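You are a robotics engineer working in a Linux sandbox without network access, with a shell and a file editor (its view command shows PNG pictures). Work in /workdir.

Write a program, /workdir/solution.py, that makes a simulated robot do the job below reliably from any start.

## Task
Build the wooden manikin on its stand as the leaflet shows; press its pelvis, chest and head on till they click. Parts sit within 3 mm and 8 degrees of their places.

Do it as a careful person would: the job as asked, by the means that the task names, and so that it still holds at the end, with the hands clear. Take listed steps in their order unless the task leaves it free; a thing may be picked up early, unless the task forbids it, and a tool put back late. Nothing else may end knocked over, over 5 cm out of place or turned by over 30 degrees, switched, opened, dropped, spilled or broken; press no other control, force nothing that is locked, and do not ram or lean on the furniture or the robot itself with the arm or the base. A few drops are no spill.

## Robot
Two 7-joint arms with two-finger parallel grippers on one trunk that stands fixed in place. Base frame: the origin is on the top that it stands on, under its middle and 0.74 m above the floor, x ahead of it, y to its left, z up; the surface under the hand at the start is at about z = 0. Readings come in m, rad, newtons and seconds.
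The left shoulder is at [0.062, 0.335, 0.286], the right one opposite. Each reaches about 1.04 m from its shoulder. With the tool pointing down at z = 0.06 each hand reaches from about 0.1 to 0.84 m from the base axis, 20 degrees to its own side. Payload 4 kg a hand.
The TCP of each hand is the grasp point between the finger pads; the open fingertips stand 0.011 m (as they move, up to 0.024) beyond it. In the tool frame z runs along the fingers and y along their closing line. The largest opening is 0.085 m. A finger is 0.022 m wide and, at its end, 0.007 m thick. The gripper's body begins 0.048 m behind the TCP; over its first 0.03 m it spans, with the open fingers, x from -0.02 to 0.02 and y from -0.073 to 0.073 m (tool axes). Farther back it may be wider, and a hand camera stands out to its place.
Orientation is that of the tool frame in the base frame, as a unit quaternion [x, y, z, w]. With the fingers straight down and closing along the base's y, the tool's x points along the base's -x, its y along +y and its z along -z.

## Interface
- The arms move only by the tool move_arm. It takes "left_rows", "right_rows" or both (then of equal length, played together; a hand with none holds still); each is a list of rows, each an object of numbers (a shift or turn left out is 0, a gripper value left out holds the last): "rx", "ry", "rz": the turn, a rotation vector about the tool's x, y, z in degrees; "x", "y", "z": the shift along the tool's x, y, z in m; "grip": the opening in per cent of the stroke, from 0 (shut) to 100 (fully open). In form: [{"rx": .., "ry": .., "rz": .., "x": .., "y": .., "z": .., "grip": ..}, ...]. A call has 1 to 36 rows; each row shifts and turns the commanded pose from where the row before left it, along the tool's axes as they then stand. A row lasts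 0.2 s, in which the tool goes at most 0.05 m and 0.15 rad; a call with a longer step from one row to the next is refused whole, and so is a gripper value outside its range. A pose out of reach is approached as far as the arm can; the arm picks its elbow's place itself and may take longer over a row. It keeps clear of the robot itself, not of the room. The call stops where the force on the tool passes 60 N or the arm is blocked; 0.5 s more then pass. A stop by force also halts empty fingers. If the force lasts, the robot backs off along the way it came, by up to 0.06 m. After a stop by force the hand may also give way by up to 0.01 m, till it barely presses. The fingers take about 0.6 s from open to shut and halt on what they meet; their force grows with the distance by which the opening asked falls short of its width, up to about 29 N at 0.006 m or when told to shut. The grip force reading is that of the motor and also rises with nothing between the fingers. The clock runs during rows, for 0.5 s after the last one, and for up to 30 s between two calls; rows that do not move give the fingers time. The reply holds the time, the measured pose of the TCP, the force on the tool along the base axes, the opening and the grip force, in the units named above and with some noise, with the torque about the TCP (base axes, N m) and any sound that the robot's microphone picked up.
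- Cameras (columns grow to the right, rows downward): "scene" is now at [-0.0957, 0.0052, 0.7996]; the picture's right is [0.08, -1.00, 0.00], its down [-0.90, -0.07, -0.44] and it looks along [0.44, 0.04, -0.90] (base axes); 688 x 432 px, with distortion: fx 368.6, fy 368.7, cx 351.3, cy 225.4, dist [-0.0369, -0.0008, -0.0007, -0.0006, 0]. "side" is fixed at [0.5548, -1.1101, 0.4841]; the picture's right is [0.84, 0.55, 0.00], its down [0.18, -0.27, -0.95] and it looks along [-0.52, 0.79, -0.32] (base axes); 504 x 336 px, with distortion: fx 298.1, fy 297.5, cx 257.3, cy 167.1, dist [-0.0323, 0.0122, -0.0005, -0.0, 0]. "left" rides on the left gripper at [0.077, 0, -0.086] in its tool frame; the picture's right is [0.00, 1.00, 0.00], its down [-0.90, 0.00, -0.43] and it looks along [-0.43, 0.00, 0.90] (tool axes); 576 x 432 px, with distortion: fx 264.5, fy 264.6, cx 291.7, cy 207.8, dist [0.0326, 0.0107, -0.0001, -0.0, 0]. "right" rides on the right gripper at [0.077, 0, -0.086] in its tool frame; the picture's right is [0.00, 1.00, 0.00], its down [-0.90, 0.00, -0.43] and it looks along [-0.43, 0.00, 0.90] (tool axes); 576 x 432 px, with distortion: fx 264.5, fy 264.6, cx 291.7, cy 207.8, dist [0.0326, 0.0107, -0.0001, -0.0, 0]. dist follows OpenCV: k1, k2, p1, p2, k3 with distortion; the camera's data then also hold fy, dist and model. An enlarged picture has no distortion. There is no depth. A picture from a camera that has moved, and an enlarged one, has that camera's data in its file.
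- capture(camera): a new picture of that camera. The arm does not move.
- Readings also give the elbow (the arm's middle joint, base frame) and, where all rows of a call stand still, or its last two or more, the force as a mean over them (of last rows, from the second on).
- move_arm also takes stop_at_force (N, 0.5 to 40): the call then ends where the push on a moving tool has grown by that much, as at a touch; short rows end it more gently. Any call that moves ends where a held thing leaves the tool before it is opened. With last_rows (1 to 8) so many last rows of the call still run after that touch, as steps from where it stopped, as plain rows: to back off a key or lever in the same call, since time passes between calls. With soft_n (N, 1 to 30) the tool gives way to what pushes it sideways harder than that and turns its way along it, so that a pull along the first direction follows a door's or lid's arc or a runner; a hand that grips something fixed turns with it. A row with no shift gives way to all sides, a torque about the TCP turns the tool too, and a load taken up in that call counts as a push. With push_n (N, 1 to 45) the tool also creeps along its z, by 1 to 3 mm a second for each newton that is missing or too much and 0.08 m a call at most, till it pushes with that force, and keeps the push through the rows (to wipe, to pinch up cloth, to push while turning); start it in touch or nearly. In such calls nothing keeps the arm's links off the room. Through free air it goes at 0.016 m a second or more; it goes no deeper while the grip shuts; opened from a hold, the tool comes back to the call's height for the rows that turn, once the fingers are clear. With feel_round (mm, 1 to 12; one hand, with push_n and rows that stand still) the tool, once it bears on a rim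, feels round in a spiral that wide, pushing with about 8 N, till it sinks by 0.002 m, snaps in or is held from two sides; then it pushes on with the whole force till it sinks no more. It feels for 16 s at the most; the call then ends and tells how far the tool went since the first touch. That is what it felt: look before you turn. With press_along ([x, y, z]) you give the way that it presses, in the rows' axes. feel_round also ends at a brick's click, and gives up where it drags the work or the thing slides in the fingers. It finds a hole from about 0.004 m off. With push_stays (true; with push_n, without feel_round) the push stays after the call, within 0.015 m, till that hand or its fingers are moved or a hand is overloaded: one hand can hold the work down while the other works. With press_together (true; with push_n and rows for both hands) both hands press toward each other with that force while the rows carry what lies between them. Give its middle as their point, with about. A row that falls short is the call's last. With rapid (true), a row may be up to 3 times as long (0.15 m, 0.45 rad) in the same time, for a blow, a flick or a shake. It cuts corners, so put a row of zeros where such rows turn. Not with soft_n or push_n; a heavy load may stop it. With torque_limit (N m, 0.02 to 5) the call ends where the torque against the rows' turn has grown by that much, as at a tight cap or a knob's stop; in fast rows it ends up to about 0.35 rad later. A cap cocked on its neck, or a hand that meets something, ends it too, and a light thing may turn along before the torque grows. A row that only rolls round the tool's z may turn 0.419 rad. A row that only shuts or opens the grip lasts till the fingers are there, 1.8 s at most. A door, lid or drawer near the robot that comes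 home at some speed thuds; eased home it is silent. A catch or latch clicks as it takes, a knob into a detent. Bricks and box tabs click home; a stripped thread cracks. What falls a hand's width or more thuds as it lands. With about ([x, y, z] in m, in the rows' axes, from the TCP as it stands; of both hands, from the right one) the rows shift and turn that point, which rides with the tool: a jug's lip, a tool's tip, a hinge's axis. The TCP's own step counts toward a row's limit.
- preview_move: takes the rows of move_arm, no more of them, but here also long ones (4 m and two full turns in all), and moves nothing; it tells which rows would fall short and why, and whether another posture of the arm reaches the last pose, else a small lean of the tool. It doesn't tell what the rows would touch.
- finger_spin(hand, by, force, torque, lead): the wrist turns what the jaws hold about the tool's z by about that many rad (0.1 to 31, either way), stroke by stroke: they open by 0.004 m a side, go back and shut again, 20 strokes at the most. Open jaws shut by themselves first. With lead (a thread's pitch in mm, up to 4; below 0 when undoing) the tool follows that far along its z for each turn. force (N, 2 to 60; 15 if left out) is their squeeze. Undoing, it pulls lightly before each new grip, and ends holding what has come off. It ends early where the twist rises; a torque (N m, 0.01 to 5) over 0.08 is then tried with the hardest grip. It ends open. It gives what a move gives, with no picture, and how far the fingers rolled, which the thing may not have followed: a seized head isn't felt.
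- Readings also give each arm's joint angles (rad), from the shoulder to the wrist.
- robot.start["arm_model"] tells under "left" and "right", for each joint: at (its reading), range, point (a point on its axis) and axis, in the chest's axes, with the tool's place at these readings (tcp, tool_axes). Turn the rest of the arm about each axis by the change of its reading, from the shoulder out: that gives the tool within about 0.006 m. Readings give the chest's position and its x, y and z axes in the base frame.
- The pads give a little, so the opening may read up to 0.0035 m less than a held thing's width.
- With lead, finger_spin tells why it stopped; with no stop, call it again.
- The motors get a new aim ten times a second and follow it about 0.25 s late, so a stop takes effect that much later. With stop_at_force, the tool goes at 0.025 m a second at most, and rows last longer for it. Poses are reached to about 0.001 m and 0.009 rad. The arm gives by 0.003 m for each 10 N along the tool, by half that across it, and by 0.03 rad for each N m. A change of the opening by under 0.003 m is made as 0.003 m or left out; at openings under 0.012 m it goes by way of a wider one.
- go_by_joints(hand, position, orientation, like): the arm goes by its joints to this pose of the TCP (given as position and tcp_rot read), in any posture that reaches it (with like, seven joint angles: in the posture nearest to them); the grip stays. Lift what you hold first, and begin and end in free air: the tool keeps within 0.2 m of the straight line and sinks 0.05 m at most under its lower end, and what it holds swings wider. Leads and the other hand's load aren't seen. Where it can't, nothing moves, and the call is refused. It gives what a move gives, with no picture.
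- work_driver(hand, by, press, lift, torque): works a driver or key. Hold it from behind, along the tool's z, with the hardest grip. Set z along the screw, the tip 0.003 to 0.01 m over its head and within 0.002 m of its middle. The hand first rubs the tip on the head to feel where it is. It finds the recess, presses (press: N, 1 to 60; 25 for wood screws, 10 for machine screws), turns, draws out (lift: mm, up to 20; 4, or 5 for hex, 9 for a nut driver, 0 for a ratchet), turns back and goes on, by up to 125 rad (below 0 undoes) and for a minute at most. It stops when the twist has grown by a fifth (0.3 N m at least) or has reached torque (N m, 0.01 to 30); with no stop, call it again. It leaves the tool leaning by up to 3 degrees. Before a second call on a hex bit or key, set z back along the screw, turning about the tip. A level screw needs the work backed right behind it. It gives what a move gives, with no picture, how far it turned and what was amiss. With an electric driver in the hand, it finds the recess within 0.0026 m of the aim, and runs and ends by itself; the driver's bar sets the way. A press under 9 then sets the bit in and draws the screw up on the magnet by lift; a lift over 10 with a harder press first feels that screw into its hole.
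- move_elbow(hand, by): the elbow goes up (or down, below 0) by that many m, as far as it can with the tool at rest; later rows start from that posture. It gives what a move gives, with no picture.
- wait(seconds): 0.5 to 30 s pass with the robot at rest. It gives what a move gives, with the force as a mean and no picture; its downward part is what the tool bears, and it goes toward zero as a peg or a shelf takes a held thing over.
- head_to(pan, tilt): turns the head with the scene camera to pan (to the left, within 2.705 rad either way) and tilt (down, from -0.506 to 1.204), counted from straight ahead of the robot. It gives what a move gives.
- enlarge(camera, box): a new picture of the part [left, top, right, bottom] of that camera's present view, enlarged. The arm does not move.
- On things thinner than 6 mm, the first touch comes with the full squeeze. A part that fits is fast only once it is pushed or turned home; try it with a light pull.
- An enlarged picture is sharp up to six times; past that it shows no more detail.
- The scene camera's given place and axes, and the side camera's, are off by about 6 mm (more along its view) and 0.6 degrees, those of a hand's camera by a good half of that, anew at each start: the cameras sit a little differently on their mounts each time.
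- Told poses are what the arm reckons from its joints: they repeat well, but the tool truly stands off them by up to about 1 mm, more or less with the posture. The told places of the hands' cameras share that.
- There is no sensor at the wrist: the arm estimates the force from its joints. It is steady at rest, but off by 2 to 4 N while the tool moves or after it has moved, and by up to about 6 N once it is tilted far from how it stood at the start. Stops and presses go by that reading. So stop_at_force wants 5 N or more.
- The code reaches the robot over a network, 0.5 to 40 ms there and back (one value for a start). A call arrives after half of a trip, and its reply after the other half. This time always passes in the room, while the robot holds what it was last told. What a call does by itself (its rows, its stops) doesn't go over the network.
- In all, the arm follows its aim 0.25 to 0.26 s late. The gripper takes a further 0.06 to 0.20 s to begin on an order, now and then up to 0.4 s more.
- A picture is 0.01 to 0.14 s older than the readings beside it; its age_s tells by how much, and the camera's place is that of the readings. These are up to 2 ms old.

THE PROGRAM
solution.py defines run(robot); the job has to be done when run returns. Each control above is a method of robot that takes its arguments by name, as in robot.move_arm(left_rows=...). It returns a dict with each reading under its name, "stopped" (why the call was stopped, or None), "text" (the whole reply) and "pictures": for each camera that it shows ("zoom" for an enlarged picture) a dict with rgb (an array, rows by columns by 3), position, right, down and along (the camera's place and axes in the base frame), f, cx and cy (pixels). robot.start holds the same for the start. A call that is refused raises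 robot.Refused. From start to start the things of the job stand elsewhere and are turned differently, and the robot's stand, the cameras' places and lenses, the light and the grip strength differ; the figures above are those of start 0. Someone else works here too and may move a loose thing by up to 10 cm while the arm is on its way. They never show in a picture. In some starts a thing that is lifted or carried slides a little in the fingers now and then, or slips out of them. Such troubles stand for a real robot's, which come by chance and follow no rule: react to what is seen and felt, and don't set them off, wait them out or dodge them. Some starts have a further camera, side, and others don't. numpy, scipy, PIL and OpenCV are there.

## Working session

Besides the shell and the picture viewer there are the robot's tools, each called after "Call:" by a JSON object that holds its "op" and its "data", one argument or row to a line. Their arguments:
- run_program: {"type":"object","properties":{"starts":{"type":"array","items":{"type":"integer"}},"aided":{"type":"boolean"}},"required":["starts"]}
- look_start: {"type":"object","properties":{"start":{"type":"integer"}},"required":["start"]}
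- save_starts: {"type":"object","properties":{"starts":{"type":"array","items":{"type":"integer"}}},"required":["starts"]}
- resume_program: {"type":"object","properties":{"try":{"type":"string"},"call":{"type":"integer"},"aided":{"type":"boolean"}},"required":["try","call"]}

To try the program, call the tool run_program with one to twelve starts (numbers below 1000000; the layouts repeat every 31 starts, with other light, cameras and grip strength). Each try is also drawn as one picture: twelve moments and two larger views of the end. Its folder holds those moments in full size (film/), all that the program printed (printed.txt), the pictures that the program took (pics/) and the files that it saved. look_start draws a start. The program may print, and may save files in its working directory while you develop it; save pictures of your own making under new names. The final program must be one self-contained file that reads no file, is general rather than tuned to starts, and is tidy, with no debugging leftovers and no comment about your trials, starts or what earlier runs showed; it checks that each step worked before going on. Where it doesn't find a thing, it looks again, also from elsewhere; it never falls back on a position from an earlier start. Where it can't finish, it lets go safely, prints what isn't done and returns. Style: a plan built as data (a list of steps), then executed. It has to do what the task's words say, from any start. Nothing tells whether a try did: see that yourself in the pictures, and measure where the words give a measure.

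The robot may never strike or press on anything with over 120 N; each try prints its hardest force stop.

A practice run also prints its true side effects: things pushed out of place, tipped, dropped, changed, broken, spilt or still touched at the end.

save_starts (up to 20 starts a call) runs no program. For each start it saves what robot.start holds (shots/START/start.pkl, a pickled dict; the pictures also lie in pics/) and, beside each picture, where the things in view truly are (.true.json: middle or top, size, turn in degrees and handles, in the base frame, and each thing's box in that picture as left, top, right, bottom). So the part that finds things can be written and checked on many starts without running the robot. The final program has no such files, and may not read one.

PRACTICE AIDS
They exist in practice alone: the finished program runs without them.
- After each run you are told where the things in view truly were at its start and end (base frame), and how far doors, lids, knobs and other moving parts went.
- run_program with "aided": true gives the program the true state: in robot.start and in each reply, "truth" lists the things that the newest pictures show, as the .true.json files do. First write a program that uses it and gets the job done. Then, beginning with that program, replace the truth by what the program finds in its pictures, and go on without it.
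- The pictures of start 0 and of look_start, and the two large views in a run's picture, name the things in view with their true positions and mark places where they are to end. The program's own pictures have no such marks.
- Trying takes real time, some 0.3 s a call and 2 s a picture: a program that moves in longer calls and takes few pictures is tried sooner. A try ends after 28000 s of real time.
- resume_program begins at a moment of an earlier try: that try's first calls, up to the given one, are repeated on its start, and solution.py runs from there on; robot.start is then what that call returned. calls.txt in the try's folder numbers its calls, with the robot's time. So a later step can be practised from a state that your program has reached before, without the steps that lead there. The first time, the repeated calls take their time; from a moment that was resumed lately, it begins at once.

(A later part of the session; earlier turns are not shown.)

```bash
cd /workdir && cat dev/a_base.py dev/b_shapes.py
```

```text
"""Builds the wooden manikin on its stand, as the leaflet shows."""
from collections import Counter, deque
from copy import copy
from dataclasses import dataclass, field
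from functools import cache, cached_property
from itertools import product

import cv2
import numpy as np
from scipy import ndimage
from scipy.optimize import least_squares
from scipy.sparse.csgraph import dijkstra
from scipy.spatial import ConvexHull, cKDTree
from scipy.spatial.distance import cdist
from scipy.spatial.transform import Rotation

MM = 0.001
DEG = np.pi / 180
EX, EY, EZ = np.eye(3)
HANDS = ("left", "right")


# ---------------------------------------------------------------- geometry

def unit(v):
    v = np.asarray(v, float)
    return v / np.maximum(np.linalg.norm(v, axis=-1, keepdims=True), 1e-12)


def norm(v):
    return np.linalg.norm(v, axis=-1)


def rot(axis, angle):
    """Rotation matrices about unit axes; both arguments may be batches."""
    axis, angle = np.asarray(axis, float), np.asarray(angle, float)[..., None, None]
    cross = np.cross(np.eye(3), axis[..., None, :])
    return np.eye(3) + np.sin(angle) * cross + (1 - np.cos(angle)) * (cross @ cross)


def rot_from(vector):
    return rot(unit(vector), norm(vector))


def rot_vector(matrix):
    return Rotation.from_matrix(matrix).as_rotvec()


def frame(rotation=np.eye(3), position=(0, 0, 0)):
    """Homogeneous transforms; both arguments may be batches."""
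    rotation, position = np.asarray(rotation, float), np.asarray(position, float)
    out = np.zeros(np.broadcast_shapes(rotation.shape[:-2], position.shape[:-1]) + (4, 4))
    out[..., :3, :3], out[..., :3, 3], out[..., 3, 3] = rotation, position, 1
    return out


def shift(vector):
    return frame(position=vector)


def raised(pose, height):
    return shift(np.multiply.outer(height, EZ)) @ pose


def inverse(pose):
    back = np.swapaxes(pose[..., :3, :3], -1, -2)
    return frame(back, -(back @ pose[..., :3, 3:])[..., 0])


def apply(pose, points):
    return np.asarray(points) @ np.swapaxes(pose[..., :3, :3], -1, -2) + pose[..., None, :3, 3]


def place(pose, point):
    return pose[..., :3, :3] @ np.asarray(point, float) + pose[..., :3, 3]


def nudged(pose, step):
    """The pose shifted by step[:3] and turned about its own origin by step[3:], in the outer axes."""
    return frame(rot_from(step[3:]) @ pose[:3, :3], pose[:3, 3] + step[:3])


def offset(pose, start):
    """The step that nudges start into pose."""
    return np.r_[pose[:3, 3] - start[:3, 3], rot_vector(pose[:3, :3] @ start[:3, :3].T)]


def wrap(angle):
    return (angle + np.pi) % (2 * np.pi) - np.pi


def angle_between(a, b):
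    return np.arccos(np.clip(np.sum(unit(a) * unit(b), axis=-1), -1, 1))


def line_of(start, end, step=0.01, turn=3 * DEG):
    """Poses along the straight line from start to end, without start."""
    way = offset(end, start)
    count = max(1, int(np.ceil(max(norm(way[:3]) / step, norm(way[3:]) / turn) - 1e-9)))
    return np.array([nudged(start, way * (i + 1) / count) for i in range(count)])
from a_base import *


# ---------------------------------------------------------------- shapes (given in mm)

def loft(rings, power=2.0, count=40):
    """Corners of a convex body through level rings (z, half width[, half depth[, middle's y]])."""
    angle = np.arange(count) * 2 * np.pi / count
    x, y = (np.sign(v) * np.abs(v) ** (2 / power) for v in (np.cos(angle), np.sin(angle)))
    filled = [tuple(ring) + (ring[1], 0)[len(ring) - 2:] for ring in rings]
    return np.concatenate([np.c_[a * x, b * y + middle, np.full(count, z)] for z, a, b, middle in filled])


def ball(middle, radius, low, high):
    angles = np.linspace(*np.arcsin(np.clip((np.array([low, high]) - middle) / radius, -0.99, 0.99)), 9)
    return loft(np.c_[middle + radius * np.sin(angles), radius * np.cos(angles)], count=32)


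def round_peg(low, high, chamfer=1.2):
    return loft([(low, 2.95), (high - chamfer, 2.95), (high, 2.95 - chamfer)], count=20)


def square_peg(low, high, half):
    return loft([(low, half), (high - 0.3, half), (high, half - 0.3)], power=16, count=16)


def along_x(rings):
    return loft(rings)[:, ::-1]


def surface(pieces, inset=0.0, spacing=0.002):
    """Points spread over the faces of convex pieces, or a little under them."""
    found = []
    for corners in pieces:
        faces = ConvexHull(corners).equations + (0, 0, 0, inset)
        spans = [np.arange(low - spacing / 2, high + spacing, spacing) for low, high in zip(corners.min(0), corners.max(0))]
        grid = np.stack(np.meshgrid(*spans), -1).reshape(-1, 3)
        height = grid @ faces[:, :3].T + faces[:, 3]
        nearest, height = height.argmax(1), height.max(1)
        points = (grid - height[:, None] * faces[nearest, :3])[np.abs(height) < 0.6 * spacing]
        found.append(points[(points @ faces[:, :3].T + faces[:, 3]).max(1) < 0.1 * spacing])
    return np.concatenate(found)


def thinned(points, spacing):
    return points[np.unique(np.round(points / spacing), axis=0, return_index=True)[1]]


@dataclass
class Hold:
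    """A way to pinch a part: the pads' middle lies between two points, and they close along an axis."""
    start: tuple
    end: tuple
    closing: tuple = None       # None: any way across the part's own z
    cost: float = 0.0
    width: float = 0.0          # less than this between the pads, and they bear on a taper that may wedge out


class Kind:
    """A sort of part. Its origin is the mouth of its socket, and its z points up once it is seated."""

    def __init__(self, name, pieces, holds, rests, lays=None, turns=1, play=0.3):
        self.name, self.holds = name, holds
        self.turns = turns          # how many turns about its z look alike; 0 for all
        self.play = play * MM       # how far off its peg it may come down
        self.rests = rests          # its downward directions as it may be found,
        self.lays = lays or rests[:2]       # and as it may be set down
        self.pieces = [piece * MM for piece in pieces]
        self.corners = np.concatenate(self.pieces)
        self.middle = (self.corners.min(0) + self.corners.max(0)) / 2
        self.radius = norm(self.corners - self.middle).max()

    @cached_property
    def skin(self):
        return surface(self.pieces)

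    @cached_property
    def slants(self):
        """Downward directions all round, as for a part that is propped on something."""
        return [down for tilt in range(15, 180, 20)
                for down in lying(tilt, np.arange(0, 360 / (self.turns or 360), 22 / np.sin(tilt * DEG)))]

    @cached_property
    def volume(self):
        return sum(ConvexHull(piece).volume for piece in self.pieces)

    @cached_property
    def balls(self):
        """Few small spheres that stand for the part while it is carried."""
        points = thinned(self.skin, 0.007)
        return np.c_[points, np.full(len(points), 0.0005)]

    @cached_property
    def core(self):
        """Few points just under the skin."""
        return thinned(surface(self.pieces, 0.0018), 0.006)


def lying(tilt, ways):
    """Downward directions, in a part's own axes, when its z is tilted by so many degrees."""
    return [rot(EZ, way * DEG) @ rot(EX, tilt * DEG) @ -EZ for way in ways]


def rolled(*rolls):
    """The same for the upper arm, when it is rolled about its length."""
    return [rot(EX, roll * DEG) @ rot(EY, 12 * DEG * np.cos(roll * DEG)) @ -EZ for roll in rolls]


UPRIGHT = [-EZ]
FOOT = Kind(
    "foot",
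    [loft([(0, 8.5, 18.9, -9.6), (3, 8.85, 19.7, -9.5), (6.5, 8.6, 17.7, -8.3), (11, 7, 12.4, -5.4), (14, 4.6, 7.2, -1)], 2.5),
     ball(17.5, 7.4, 11.5, 22), round_peg(22, 32)],
    [Hold((0, -16, 5), (0, -6, 5), EX), Hold((0, 0, 27), (0, 0, 29))],
    UPRIGHT + lying(97, (90, -90)))
SHIN = Kind(
    "shin",
    [loft([(0, 6.6), (29.5, 9.5), (38.1, 10.15), (45.5, 9.6), (53.5, 8.1)]), ball(55.7, 8.85, 52, 61), round_peg(61, 71)],
    [Hold((0, 0, 34), (0, 0, 43))], UPRIGHT + lying(87, (0,)) + lying(101, (0,)), turns=0, play=0.8)
THIGH = Kind(
    "thigh",
    [loft([(0, 8.2), (28, 11.05), (41.5, 11.8), (49.3, 11.05), (55.8, 9.15)]), ball(57.4, 9.35, 54, 63), round_peg(63, 71, 2)],
    [Hold((0, 0, 34), (0, 0, 43))], UPRIGHT + lying(87, (0,)) + lying(101, (0,)), turns=0, play=0.8)
PELVIS = Kind(
    "pelvis",
    [loft([(0, 25.95, 14.25), (4, 28.95, 15.95), (12, 28.95, 15.95), (23, 25.95, 14.3), (31, 21, 11.55), (33, 16.9, 9.45)], 2.6, 56),
     square_peg(33, 63, 3)],
    [Hold((0, 0, 8), (0, 0, 10), axis) for axis in (EX, EY)] + [Hold((0, 0, 42), (0, 0, 54), axis, 1.0) for axis in (EX, EY)],
    UPRIGHT + lying(99, (0,)) + lying(111, (0,)) + lying(100, (90,)), turns=2, play=0.5)
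WAIST = Kind(
    "waist", [ball(9.1, 15.3, 0, 18.2)], [Hold((0, 0, 9), (0, 0, 9))],
    UPRIGHT + lying(33, (0,)) + lying(80, (0,)), turns=0, play=0.4)
CHEST = Kind(
    "chest",
    [loft([(0, 15.75, 9.6), (4, 19.8, 12.1), (20, 24.85, 15.1), (36, 27.9, 16.75), (46, 26.8, 16), (53, 19.85, 12.05)], 2.6, 56),
     ball(55.15, 7.8, 53, 60), round_peg(60, 71)]
    + [piece + (side * 38, 0, 0) for side in (1, -1)
       for piece in (ball(38, 8.9, 29, 38), square_peg(38, 46.5, 2.6), along_x([(-side * 14, 4.05), (-side * 4, 4.05)]) + 33 * EZ)],
    [Hold((0, 0, 15), (0, 0, 20), EX, width=50.2), Hold((0, 0, 34), (0, 0, 42), EY), Hold((0, 0, 65), (0, 0, 67), None, 3.0)],
    UPRIGHT + lying(84, (0,)) + lying(100, (0,)), turns=2)
HEAD = Kind(
    "head", [loft([(0, 6.45), (4, 9.45), (12, 12.75), (24, 14.75), (33, 13.8), (40, 9.8), (43.5, 4), (44, 0.5)])],
    [Hold((0, 0, 23), (0, 0, 26))], UPRIGHT + lying(80, (0,)) + lying(97, (0,)), turns=0, play=0.8)
UPPER_ARM = Kind(
    "upper arm",
    [loft([(0, 8.9), (5, 8.8), (9.4, 7.8), (13.6, 3.9)]),
     along_x([(8, 5.45), (14, 7.4), (25.9, 8.1), (40.6, 7.2), (50.5, 5.65)]) @ rot(EY, 19.1 * DEG).T + 11.3 * EZ,
     ball(-4.3, 8.3, -12.6, 1.1) + 55 * EX, round_peg(1.1, 11) + 55 * EX],
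    [Hold((19, 0, 4.7), (29, 0, 1.3), rot(rot(EY, 19.1 * DEG) @ EX, roll * DEG) @ EY, abs(roll) / 60) for roll in range(-75, 91, 15)]
    + [Hold((0, 0, 3), (0, 0, 5), rot(EZ, turn * DEG) @ EY, abs(turn) / 60) for turn in (-40, -20, 0, 20, 40)]
    + [Hold((55, 0, -4.3), (55, 0, -4.3), None, 3.0), Hold((0, 0, 6.8), (0, 0, 6.8), EZ, 2.0)] * 2
    + [Hold((27.2, 0, -0.2), (27.2, 0, -0.2), unit((72, 0, -10.4)), 2.0)] * 5,
    rolled(0, 45, -45, 100, -100, 140, -140, 180), lays=rolled(0, 28, -28, 42, -42))
FOREARM = Kind(
    "forearm",
    [loft([(0, 6.55), (11.8, 7.55), (22.4, 7.15), (40.3, 4.9)]), ball(44, 5.1, 40.3, 48),
     loft([(47.1, 4.1, 1.95), (53.9, 7.1, 3.4), (62.8, 7.55, 3.6), (71.8, 6, 2.85), (76, 3, 1.4)])],
    # Its round part has twelve flats, and it turns as it is let go unless two of them lie on the pads.
    [Hold((0, 0, 16), (0, 0, 24), rot(EZ, turn * DEG) @ EX) for turn in range(15, 180, 30)] + [Hold((0, 0, 59), (0, 0, 65), EY, 0.5)] * 3,
    UPRIGHT + lying(90, (0, 45, 90, 135)), turns=2, play=0.8)
KINDS = (FOOT, SHIN, THIGH, PELVIS, WAIST, CHEST, HEAD, UPPER_ARM, FOREARM)

# The stand's origin is the foot of its rod; the toes point along its -y.
STAND_HEIGHT, STAND_RADIUS, BOARD_HEIGHT = 0.010, 0.055, 0.014
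STAND = Kind("stand", [loft([(-10, 55), (0, 55)]), loft([(0, 2), (162, 2)], count=12)]
             + [square_peg(0, 6.5, 2.35) + side * 17 * EX for side in (1, -1)], [], [])
SOLE_MARKS = np.array([loft([(0.1, 10.65, 23.65, -11)], count=72) + side * 17 * EX for side in (1, -1)]) * MM


def finger_reach(gap):
    """How far the fingertips stand beyond the TCP."""
    return np.sqrt(0.0575 ** 2 - (gap / 2 - 0.0057) ** 2) - 0.033


def hand_balls(gap):
    """Spheres (x, y, z, radius) that cover the gripper and its camera, in the tool's axes."""
    return hand_balls_at(round(min(max(gap, 0), 0.085) / MM * 2) / 2)


@cache
def hand_balls_at(gap_mm):
    pad, tip = gap_mm / 2, finger_reach(gap_mm * MM) / MM
    swing = np.arcsin(37 / 57.5) - np.arcsin((pad - 5.7) / 57.5)
    knuckle = (30.6 + 31.8 * np.cos(swing - 0.13), -84 + 31.8 * np.sin(swing - 0.13))
    finger = [(x, pad + 3.7, tip - back, 3.9) for x in (-7.3, -2.4, 2.4, 7.3) for back in (3.8, 8.5, 13.5, 19, 25, 31)]
    finger += [(x, pad + y, tip - 1.3, 1.3) for x in (-9.7, 9.7) for y in (1.3, 5.7)]
    finger += [(x, pad + y, tip - back, r) for x in (-6, 6) for y, back, r in ((7, 22, 6.5), (10, 32, 8.5), (15, 42, 10))]
    finger += [(x, y, z, 8.5) for x in (-11, 11) for y, z in np.linspace((pad + 7.2, tip - 44.5), (12.7, -77.5), 4)]
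    finger += [(x, y, z, 10) for x in (-6, 6) for y, z in np.linspace((pad + 25, tip - 51), knuckle, 4)]
    body = [(0, 0, -70, 20), (0, 23, -84, 24), (0, -23, -84, 24), (0, 0, -118, 44), (80, 0, -96, 22), (55, 0, -112, 15)]
    body += [(0, 0, z, 48) for z in range(-150, -300, -35)]
    body += [(-39, y, z, 16) for y in (-9, 9) for z in (-90, -106)]
    body += [(x, y, -148, 21) for x in (42, 63) for y in (-28, 0, 28)]
    finger = np.array(finger)
    return np.concatenate([finger, finger * (1, -1, 1, 1), body]) * MM


def carried_balls(kind, grip):
    return np.c_[apply(grip, kind.balls[:, :3]), kind.balls[:, 3]]
```

```bash
cd /workdir && cat dev/c_vision.py dev/d_survey.py
```

```text
from b_shapes import *


# ---------------------------------------------------------------- measuring in pictures

@dataclass(eq=False)
class Body:
    """A thing of some kind at a pose."""
    kind: Kind
    pose: np.ndarray

    @property
    def middle(self):
        return place(self.pose, self.kind.middle)

    @property
    def skin(self):
        return apply(self.pose, self.kind.skin)


def told_pose(picture):
    axes = np.c_[picture["right"], picture["down"], picture["along"]]
    return frame(Rotation.from_matrix(axes).as_matrix(), picture["position"])


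def sample(image, pixels):
    pixels = np.asarray(pixels, np.float32)
    return cv2.remap(image, pixels[..., 0], pixels[..., 1], cv2.INTER_LINEAR, borderMode=cv2.BORDER_REPLICATE)


def hidden(eye, points, balls, margin=0.0015):
    """Which points lie behind one of the spheres, as seen from the eye."""
    to, radii = balls[:, :3] - eye, balls[:, 3] + margin
    outside = norm(to) > radii + 0.01
    to, radii = to[outside], radii[outside]
    along = unit(points - eye) @ to.T
    crossed = np.sum(to ** 2, 1) - along ** 2 < radii ** 2
    return (crossed & (along > 0) & (along - radii < norm(points - eye)[:, None])).any(1)


class View:
    """An undistorted picture, where it was taken from, and the spheres that may have stood in its way."""

    def __init__(self, picture, pose, tint, screens):
        self.rgb, self.focal, self.centre = picture["rgb"], picture["f"], np.array([picture["cx"], picture["cy"]])
        self.pose, self.tint, self.screens = pose, tint, screens
        self.size = np.array(self.rgb.shape[1::-1])

    @property
    def channels(self):
        return cv2.split(cv2.GaussianBlur(self.rgb.astype(np.float32), (0, 0), 0.8))

    @cached_property
    def light(self):
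        return np.log(sum(self.channels) / 3 + 8)

    @property
    def hues(self):
        """Red against blue and red against green, counted from the table's colour."""
        red, green, blue = (np.log(channel + 8) for channel in self.channels)
        return red - blue - np.float32(self.tint[0]), red - green - np.float32(self.tint[1])

    @cached_property
    def wood(self):
        glare = np.clip((self.channels[0] - 225) / 25, 0, 1)
        return np.clip((self.hues[0] * (1 + glare) - 0.12) / 0.32, 0, 1)

    @cached_property
    def warmth(self):
        red, _, blue = self.channels
        return red - blue * np.float32(np.exp(self.tint[0] + 0.05))

    @cached_property
    def open(self):
        """1 where the robot does not block the view of the table."""
        pixels = np.stack(np.meshgrid(*(np.linspace(0, n - 1, n // 6) for n in self.size)), -1)
        rays = np.c_[(pixels.reshape(-1, 2) - self.centre) / self.focal, np.ones(pixels.size // 2)] @ self.pose[:3, :3].T
        eye = self.pose[:3, 3]
        blocked = hidden(eye, eye + rays * (eye[2] / np.maximum(-rays[:, 2:], 0.05)), self.screens, 0.003)
        blocked = cv2.resize(blocked.reshape(pixels.shape[:2]).astype(np.float32), tuple(self.size))
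        return (blocked < 0.05).astype(np.float32)

    def within(self, pose):
        """The same view in the axes of a pose."""
        view, back = copy(self), inverse(pose)
        view.pose, view.screens = back @ self.pose, np.c_[apply(back, self.screens[:, :3]), self.screens[:, 3]]
        return view

    def project(self, points):
        local = apply(inverse(self.pose), points)
        return local[..., :2] / np.maximum(local[..., 2:], 0.01) * self.focal + self.centre

    def shows(self, points, border=5):
        pixels = self.project(points)
        return ((pixels > border) & (pixels < self.size - 1 - border)).all(-1)

    def pixel_size(self, point):
        return abs(place(inverse(self.pose), point)[2]) / self.focal

    def flatten(self, image, grid, height):
        """The image as it lies on a level plane; 0 outside the picture."""
        camera = np.array([[self.focal, 0, self.centre[0]], [0, self.focal, self.centre[1]], [0, 0, 1]])
        plane = np.array([[0, grid.step, grid.low[0]], [grid.step, 0, grid.low[1]], [0, 0, height], [0, 0, 1]])
        return cv2.warpPerspective(image, camera @ inverse(self.pose)[:3] @ plane, grid.shape[::-1],
                                   flags=cv2.INTER_LINEAR | cv2.WARP_INVERSE_MAP)

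    def silhouette(self, bodies):
        mask = np.zeros(self.rgb.shape[:2], np.uint8)
        for body in bodies:
            if self.shows(body.middle[None], -body.kind.radius / self.pixel_size(body.middle))[0]:
                for piece in body.kind.pieces:
                    hull = cv2.convexHull(self.project(apply(body.pose, piece)).astype(np.float32))
                    cv2.fillConvexPoly(mask, np.round(hull * 16).astype(np.int32), 1, shift=4)
        return mask


class Grid:
    """A level raster: rows run along x, columns along y."""

    def __init__(self, low, high, step):
        self.low, self.step = np.array(low[:2]), step
        self.shape = tuple(int(n) + 1 for n in (np.array(high[:2]) - self.low) / step)

    def point(self, cells):
        return self.low + np.asarray(cells) * self.step


def outline(view, body, covered):
    """Points of a part's outline and their outward normals in the picture, where no wood lies beside them."""
    points, normals = [], []
    spacing = max(2.5, 0.0008 / view.pixel_size(body.middle))
    for piece in body.kind.pieces:
        corners = apply(body.pose, piece)
        pixels = view.project(corners)
        ring = cv2.convexHull(pixels.astype(np.float32), returnPoints=False)[:, 0]
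        ring = np.r_[ring, ring[0]]
        sides = np.diff(pixels[ring], axis=0)
        run = np.r_[0, np.cumsum(norm(sides))]
        at = np.arange(spacing / 2, min(run[-1], 4000), spacing)
        side = np.searchsorted(run, at) - 1
        share = ((at - run[side]) / (run[side + 1] - run[side]))[:, None]
        points.append(corners[ring[side]] * (1 - share) + corners[ring[side + 1]] * share)
        normals.append(unit(sides[side])[:, ::-1] * (1, -1))
    points, normals = np.concatenate(points), np.concatenate(normals)
    if not len(points):
        return points, normals
    beside = view.project(points)[:, None] + normals[:, None] * np.array([2.5, 5])[:, None]
    free = sample(covered | view.silhouette([body]), beside).max(1) == 0
    return points[free], normals[free]


def wood_edges(view, pixels, normals, reach):
    """How far along each normal the wood ends, and whether it does so within reach."""
    steps = np.arange(-reach - 5, reach + 6)
    probes = pixels[:, None] + steps[:, None] * normals[:, None]
    wood, warmth = sample(view.wood, probes), sample(view.warmth, probes)
    drop, slope = wood[:, 3:-7] - wood[:, 7:-3], warmth[:, :-2] - warmth[:, 2:]
    each = np.arange(len(pixels))
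    rough = np.argmax(drop - 0.25 * np.abs(steps[5:-5]) / reach, 1)
    near = rough[:, None] + np.arange(1, 8)
    best = near[each, np.argmax(slope[each[:, None], near], 1)]
    before, peak, after = (slope[each, best + i] for i in (-1, 0, 1))
    fine = np.clip(0.5 * (before - after) / np.minimum(before - 2 * peak + after, -1e-6), -1, 1)
    return steps[best + 1] + fine, (drop[each, rough] > 0.4) & (peak > 3)


def veiled(view, pixels, normals):
    """Where an edge could not show: the wood goes on behind it, or it lies in deep shade."""
    probes = pixels[:, None] + np.array([-4, 4, 7])[:, None] * normals[:, None]
    wood, light = sample(view.wood, probes), sample(view.light, probes)
    return (wood[:, 0] > 0.4) & (wood[:, 1:].max(1) > 0.4) | (light[:, 0] < np.log(48))


def mark_outline(view, stand, covered):
    """Points and normals of the two white soles drawn on the stand, where no part lies on them."""
    points = apply(stand.pose, SOLE_MARKS)
    pixels = view.project(points)
    normals = unit(np.roll(pixels, -1, 1) - np.roll(pixels, 1, 1))[..., ::-1] * (1, -1)
    free = sample(cv2.dilate(covered, np.ones((7, 7), np.uint8)), pixels) == 0
    return points[free], normals[free]


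def white_lines(view, pixels, normals, reach):
    """How far along each normal a thin bright line lies, and whether there is one within reach."""
    flank = 8
    steps = np.arange(-2 * reach - flank, 2 * reach + flank + 1) / 2
    light = sample(view.light, pixels[:, None] + steps[:, None] * normals[:, None])
    ridge = light[:, flank:-flank] - np.maximum(light[:, :-2 * flank], light[:, 2 * flank:])
    each, best, height = np.arange(len(pixels)), ridge.argmax(1) + flank, ridge.max(1)
    around = best[:, None] + np.arange(-flank, flank + 1)
    weight = np.maximum(light[each[:, None], around] - (light[each, best] - 0.6 * height)[:, None], 1e-9)
    return np.sum(weight * steps[around], 1) / weight.sum(1), height > 0.15


def spread(shift_mm, turn_deg):
    return np.r_[np.broadcast_to(shift_mm, 3) * MM, np.broadcast_to(turn_deg, 3) * DEG]


@dataclass
class Fit:
    bodies: list
    views: list
    counts: np.ndarray          # outline points in sight, for each view and body
    hits: np.ndarray            # those of them that lie on an edge in the picture
    misses: np.ndarray          # those that don't, though an edge would show there
    covariance: np.ndarray

    def support(self, index=0):
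        """The share of a body's outline that the pictures bear out."""
        return self.hits[:, index].sum() / max(self.counts[:, index].sum(), 1)

    def accord(self, index=0):
        """The same, as far as the pictures can tell; it tends to a half where they tell little."""
        return (self.hits[:, index].sum() + 6) / (self.hits[:, index].sum() + self.misses[:, index].sum() + 12)

    def merit(self):
        return self.hits[:, 0].sum() - 1.5 * self.misses[:, 0].sum()

    def doubt(self, point):
        """How unsure it is where the first body's point lies beside the second body, the worst way along the level."""
        rate = np.hstack([sign * np.c_[np.eye(3), np.cross(point - body.pose[:3, 3], np.eye(3))] for sign, body in zip((1, -1), self.bodies)])[:2]
        return np.sqrt(np.linalg.eigvalsh(rate @ self.covariance[:12, :12] @ rate.T)[-1])


def fit(views, bodies, spreads, others=(), reach=0.004, rounds=7):
    """Moves the bodies, and each camera a little, till their outlines lie on the edges in the pictures."""
    now, cameras = [copy(body) for body in bodies], [copy(view) for view in views]
    prior = 1 / np.concatenate(list(spreads) + [spread(0.7, 0.08)] * len(views)) ** 2
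    covered = [view.silhouette(others) for view in views]
    counts, hits, misses = np.zeros((3, len(views), len(bodies)))
    for width in np.geomspace(reach, 0.0008, rounds - 1).tolist() + [0.0008]:
        moved = np.concatenate([offset(a.pose, b.pose) for a, b in zip(now + cameras, list(bodies) + list(views))])
        square, pull = np.diag(prior), -prior * moved
        for v, view in enumerate(cameras):
            for b, body in enumerate(now):
                trace, search = (mark_outline, white_lines) if body.kind is STAND else (outline, wood_edges)
                beside = [other for other in now if other is not body and other.kind is not STAND]
                points, normals = trace(view, body, covered[v] | view.silhouette(beside))
                seen = view.shows(points) & ~hidden(view.pose[:3, 3], points, view.screens)
                points, normals = points[seen], normals[seen]
                counts[v, b], hits[v, b], misses[v, b] = len(points), 0, 0
                if len(points) < 4:
                    continue
                pixel = view.pixel_size(body.middle)
                span = int(np.clip(width / pixel, 2, 60))
                pixels = view.project(points)
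                gaps, found = search(views[v], pixels, normals, span)
                met = found & (np.abs(gaps) < max(1.0, 0.0004 / pixel))
                hits[v, b], misses[v, b] = met.sum(), np.sum(~met & ~veiled(views[v], pixels, normals))
                scale = max(0.5, 0.00012 / pixel, span / 5)
                weights = found / (1 + (gaps / scale) ** 2) / (2 * scale) ** 2
                local = apply(inverse(view.pose), points)
                slope = np.c_[normals, -np.sum(normals * local[:, :2], 1) / local[:, 2]] * view.focal / local[:, 2:]
                slope = slope @ view.pose[:3, :3].T
                rate = np.c_[slope, np.cross(points - body.pose[:3, 3], slope),
                             -slope, -np.cross(points - view.pose[:3, 3], slope)]
                columns = np.r_[6 * b + np.arange(6), 6 * (len(bodies) + v) + np.arange(6)]
                square[np.ix_(columns, columns)] += rate.T @ (rate * weights[:, None])
                pull[columns] += rate.T @ (weights * gaps)
        for thing, step in zip(now + cameras, np.linalg.solve(square, pull).reshape(-1, 6)):
            thing.pose = nudged(thing.pose, step)
    return Fit(now, cameras, counts, hits, misses, np.linalg.inv(square))


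def match_marks(view, guess, turns):
    """The stand's pose from its white soles, looked for within 3 cm of a guess; None if they aren't there."""
    grid = Grid(guess[:3, 3] - 0.075, guess[:3, 3] + 0.075, 0.0005)
    ridges = cv2.morphologyEx(view.flatten(view.light, grid, STAND_HEIGHT), cv2.MORPH_TOPHAT, np.ones((7, 7), np.uint8))
    ridges = cv2.GaussianBlur(np.minimum(ridges, 0.5), (0, 0), 2)
    best = (0, None)
    for turn in turns:
        pose = frame(rot(EZ, turn) @ guess[:3, :3])
        pattern = np.zeros((181, 181), np.float32)
        cv2.polylines(pattern, np.round(apply(pose, SOLE_MARKS)[..., 1::-1] / grid.step + 90).astype(np.int32), True, 1, 2)
        scores = cv2.matchTemplate(ridges, cv2.GaussianBlur(pattern, (0, 0), 2), cv2.TM_CCOEFF_NORMED)
        if scores.max() > best[0]:
            pose[:3, 3] = *grid.point(np.array(np.unravel_index(scores.argmax(), scores.shape)) + 90), STAND_HEIGHT
            best = (scores.max(), pose)
    if best[0] < 0.4:
        return None
    between = shift(SOLE_MARKS.mean((0, 1)))
    twins = best[1], best[1] @ between @ frame(rot(EZ, np.pi)) @ inverse(between)
    nearer = min(twins, key=lambda twin: norm(twin[:3, 3] - guess[:3, 3]) if len(turns) > 1 else 0)
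    result = fit([view], [Body(STAND, nearer)], [spread(8, 2)], reach=0.003)
    return result.bodies[0].pose if result.support() > 0.6 and result.hits.sum() > 60 else None


def dark_discs(view, grid):
    """The likeliest places of the stand: dark discs of its size with a brighter ring round them."""
    light = view.flatten(view.light, grid, STAND_HEIGHT)
    known = view.flatten(view.open, grid, STAND_HEIGHT) > 0.99
    span = np.arange(-18, 19) * grid.step
    radius = np.hypot(*np.meshgrid(span, span))

    def mean(image, patch):
        return cv2.filter2D(image.astype(np.float32), -1, (patch / patch.sum()).astype(np.float32))

    disc, ring = radius < STAND_RADIUS - 0.004, (radius > STAND_RADIUS + 0.004) & (radius < STAND_RADIUS + 0.016)
    contrast = (mean(light, ring) - mean(light, disc)) * (mean(known, disc | ring) > 0.97)
    peaks = np.argwhere((contrast == ndimage.maximum_filter(contrast, 15)) & (contrast > 0.2))
    return grid.point(peaks[np.argsort(-contrast[tuple(peaks.T)])[:4]])
from c_vision import *


# ---------------------------------------------------------------- finding the parts

# Tried in turn while parts are missing: the hull's quorum, whether they may be propped, and the share of an outline that must show.
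SEARCHES = ((75, False, 0.72), (55, False, 0.72), (60, True, 0.72), (65, False, 0.55), (60, True, 0.6))


def turn_onto(a, b):
    """The least rotation that takes direction a to b."""
    across = np.cross(a, b)
    return rot(unit(across) if norm(across) > 1e-9 else unit(np.cross(a, EX + 0.1 * EY)), angle_between(a, b))


def layers(views, image_of, without=()):
    """For each view an image and its weight, which is nil where the robot or a known part is in the way."""
    weights = [view.open * (1 - cv2.dilate(view.silhouette(without), np.ones((5, 5), np.uint8))) for view in views]
    return [(view, cv2.merge([image_of(view) * weight, weight])) for view, weight in zip(views, weights)]


def blend(stack, grid, height):
    """The mean of such images on a level plane; it fades where fewer than three views show the place."""
    total = sum(view.flatten(image, grid, height) for view, image in stack)
    return total[..., 0] / np.maximum(total[..., 1], 2.4)


def find_boards(views, grid, parts):
    """The green peg boards as boxes, and points of their short pegs and their thick post."""
    green = blend(layers(views, lambda view: np.minimum(view.hues[1], 0.05), parts), grid, BOARD_HEIGHT) < -0.08
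    green = cv2.morphologyEx(green.astype(np.uint8), cv2.MORPH_OPEN, np.ones((5, 5), np.uint8))
    boxes, inside = [], np.zeros(grid.shape, np.uint8)
    for contour in cv2.findContours(green, cv2.RETR_EXTERNAL, cv2.CHAIN_APPROX_SIMPLE)[0]:
        middle, size, angle = cv2.minAreaRect(contour[:, 0, ::-1].astype(np.float32))
        if 0.01 < cv2.contourArea(contour) * grid.step ** 2 < 0.06:
            boxes.append((frame(rot(EZ, angle * DEG), (*grid.point(middle), 0)), np.r_[np.array(size) * grid.step / 2 + 0.001, BOARD_HEIGHT]))
            cv2.fillConvexPoly(inside, np.int32(cv2.boxPoints((middle, np.array(size) - 8, angle))[:, ::-1]), 1)
    brown = blend(layers(views, lambda view: np.minimum(view.hues[1] + 0.15, 0.25), parts), grid, BOARD_HEIGHT + 0.004)
    labels, count = ndimage.label((brown > 0.14) & (inside > 0))
    points = [np.zeros((0, 3))]
    for spots in (grid.point(np.argwhere(labels == i + 1)) for i in range(count)):
        top = 0.028 if 22 < len(spots) < 90 else 0.007
        points += [np.c_[spots, np.full(len(spots), BOARD_HEIGHT + height)] for height in np.arange(top, 0, -0.0035)]
    return boxes, np.concatenate(points)


def find_leaflet(views, stand):
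    """The leaflet behind the stand as a leaning box, by its bright lower edge; None if that doesn't show."""
    grid = Grid(stand.pose[:3, 3] + (0.13, -0.4, 0), stand.pose[:3, 3] + (0.37, 0.4, 0), 0.002)
    rises = []
    for view in views:
        light, known = view.flatten(view.light, grid, 0), view.flatten(view.open, grid, 0) > 0.99
        known = known[4:] & known[:-4]
        rises.append([np.clip(light[4:] - light[:-4], -0.3, 0.3) * known, known])
    rise, count = np.sum(rises, 0)
    rise, best = np.float32(rise / np.maximum(count, 1)), (0.07, None)
    for yaw in np.arange(-14, 14.1, 0.5) * DEG:
        span = np.arange(-100, 101)
        line = np.zeros((53, 201), np.float32)
        line[np.round(26 - span * np.tan(yaw)).astype(int), span + 100] = 1 / 201
        scores = cv2.matchTemplate(rise, line, cv2.TM_CCORR)
        if scores.max() > best[0]:
            foot = grid.point(np.array(np.unravel_index(scores.argmax(), scores.shape)) + (28, 100))
            best = scores.max(), frame(rot(EZ, yaw) @ rot(EY, 19.5 * DEG), (*foot, 0))
    return None if best[1] is None else (best[1] @ shift((0.1, 0, 0.137)), np.array([0.105, 0.23, 0.15]))


class Hull:
    """The cells over the table that look like wood in so many per cent of the views, the known parts left aside."""

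    def __init__(self, views, grid, known, quorum):
        self.grid, stack = grid, layers(views, lambda view: view.wood, known)
        self.value = np.stack([np.clip(100 * blend(stack, grid, (level + 0.5) * grid.step) - quorum, -30, 10).astype(np.int8)
                               for level in range(52)], -1)

    def points(self, cells):
        return np.c_[self.grid.point(cells[:, :2]), (cells[:, 2] + 0.5) * self.grid.step]

    def lumps(self):
        """The cells of each connected lump that stands on something."""
        labels, _ = ndimage.label(self.value > 0)
        found = [np.argwhere(labels[box] == i + 1) + [side.start for side in box]
                 for i, box in enumerate(ndimage.find_objects(labels)) if box[2].start < 12]
        return sorted((cells for cells in found if len(cells) > 15), key=len, reverse=True)

    def guesses(self, cells, kinds, propped):
        """Ways in which parts might lie within a lump, at rest on the level or propped at any angle; the best first."""
        low, high = cells.min(0) - (30, 30, 0), cells.max(0) + (31, 31, 0)
        block = np.full((*(high - low)[:2], 60), -30, np.int8)
        a, b = np.maximum(low[:2], 0), np.minimum(high[:2], self.grid.shape)
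        block[a[0] - low[0]:b[0] - low[0], a[1] - low[1]:b[1] - low[1], :52] = self.value[a[0]:b[0], a[1]:b[1]]
        spots = np.unique(cells[:, :2], axis=0) - low[:2]
        spots = spots[::1 + len(spots) // 2000]
        spots = np.concatenate([np.c_[spots, np.full(len(spots), lift)] for lift in (0, 4, 7)])
        strides = np.array(block.strides)
        starts = spots @ strides
        found = []
        for kind in kinds:
            if not 0.4 < len(cells) * self.grid.step ** 3 / kind.volume < (5 if propped else np.inf):
                continue
            for down in kind.slants if propped else kind.rests:
                lying = turn_onto(down, -EZ)
                heights = (kind.corners - kind.middle) @ lying[2]
                if np.ptp(heights) > (high[2] + 6) * self.grid.step:
                    continue
                yaws = np.arange(0, 360, 10) if down[2] > -0.999 else np.arange(0, 360 / (kind.turns or 360), 10)
                turns = rot(EZ, yaws * DEG) @ lying
                points = (kind.core - kind.middle) @ np.swapaxes(turns, 1, 2) - heights.min() * EZ
                shifts = np.floor(points / self.grid.step + (0.5, 0.5, 0)).astype(int) @ strides
                scores = np.array([block.take(starts + each[:, None], mode="clip").sum(0, np.int16) for each in shifts])
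                best = scores.max(1)
                for _ in range(2):
                    i = best.argmax()
                    if best[i] > 0:
                        spot = spots[scores[i].argmax()]
                        middle = np.r_[self.grid.point(spot[:2] + low[:2]), spot[2] * self.grid.step - heights.min()]
                        found.append((best[i], Body(kind, frame(turns[i], middle - turns[i] @ kind.middle))))
                    best[np.abs(wrap((yaws - yaws[i]) * DEG)) < 100 * DEG] = 0
        return sorted(found, key=lambda guess: -guess[0])


def slack_at_rest(body):
    """How far a part that lies about may be from a rough guess."""
    return spread(3, (1, 1, 15) if body.pose[2, 2] > 0.999 else 15)


def seeing(views, body):
    """The views that show most of a part."""
    points = apply(body.pose, body.kind.core[::4])
    shares = np.array([np.mean(view.shows(points) & ~hidden(view.pose[:3, 3], points, view.screens)) for view in views])
    return [views[i] for i in np.argsort(-shares)[:8] if shares[i] > 0.4]


def identify(views, guesses, others, least):
    """The best fit of several guesses at one part, or None if the pictures bear none of them out by the least share."""
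    best = (least, None)
    for guess in guesses:
        result = fit(seeing(views, guess), [guess], [slack_at_rest(guess)], others, 0.004, 6)
        merit = result.support() + 0.03 * (guess.pose[2, 2] > 0.999)
        if merit > best[0] and result.hits.sum() > 60:
            best = merit, result.bodies[0]
    return best[1]


def find_parts(views, grid, wanted, known):
    """The parts of the wanted kinds that lie about, the surest first."""
    found, searches = [], deque(SEARCHES)
    while searches and len(found) < len(wanted):
        (quorum, propped, least), before = searches[0], len(found)
        hull = Hull(views, grid, known + found, quorum)
        for cells in hull.lumps():
            missing = [kind for kind in KINDS if wanted.count(kind) > sum(body.kind is kind for body in found)]
            guesses = hull.guesses(cells, missing, propped)
            likely = [guess for score, guess in guesses[:8] if score > 0.6 * guesses[0][0]]
            found += filter(None, [identify(views, likely, known + found, least)])
        if len(found) == before:
            searches.popleft()
    return found


def find_clutter(views, grid, parts):
    """Points of whatever wood is there besides the parts."""
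    hull = Hull(views, grid, parts, 75)
    return hull.points(np.concatenate([np.zeros((0, 3), int)] + hull.lumps()))
```

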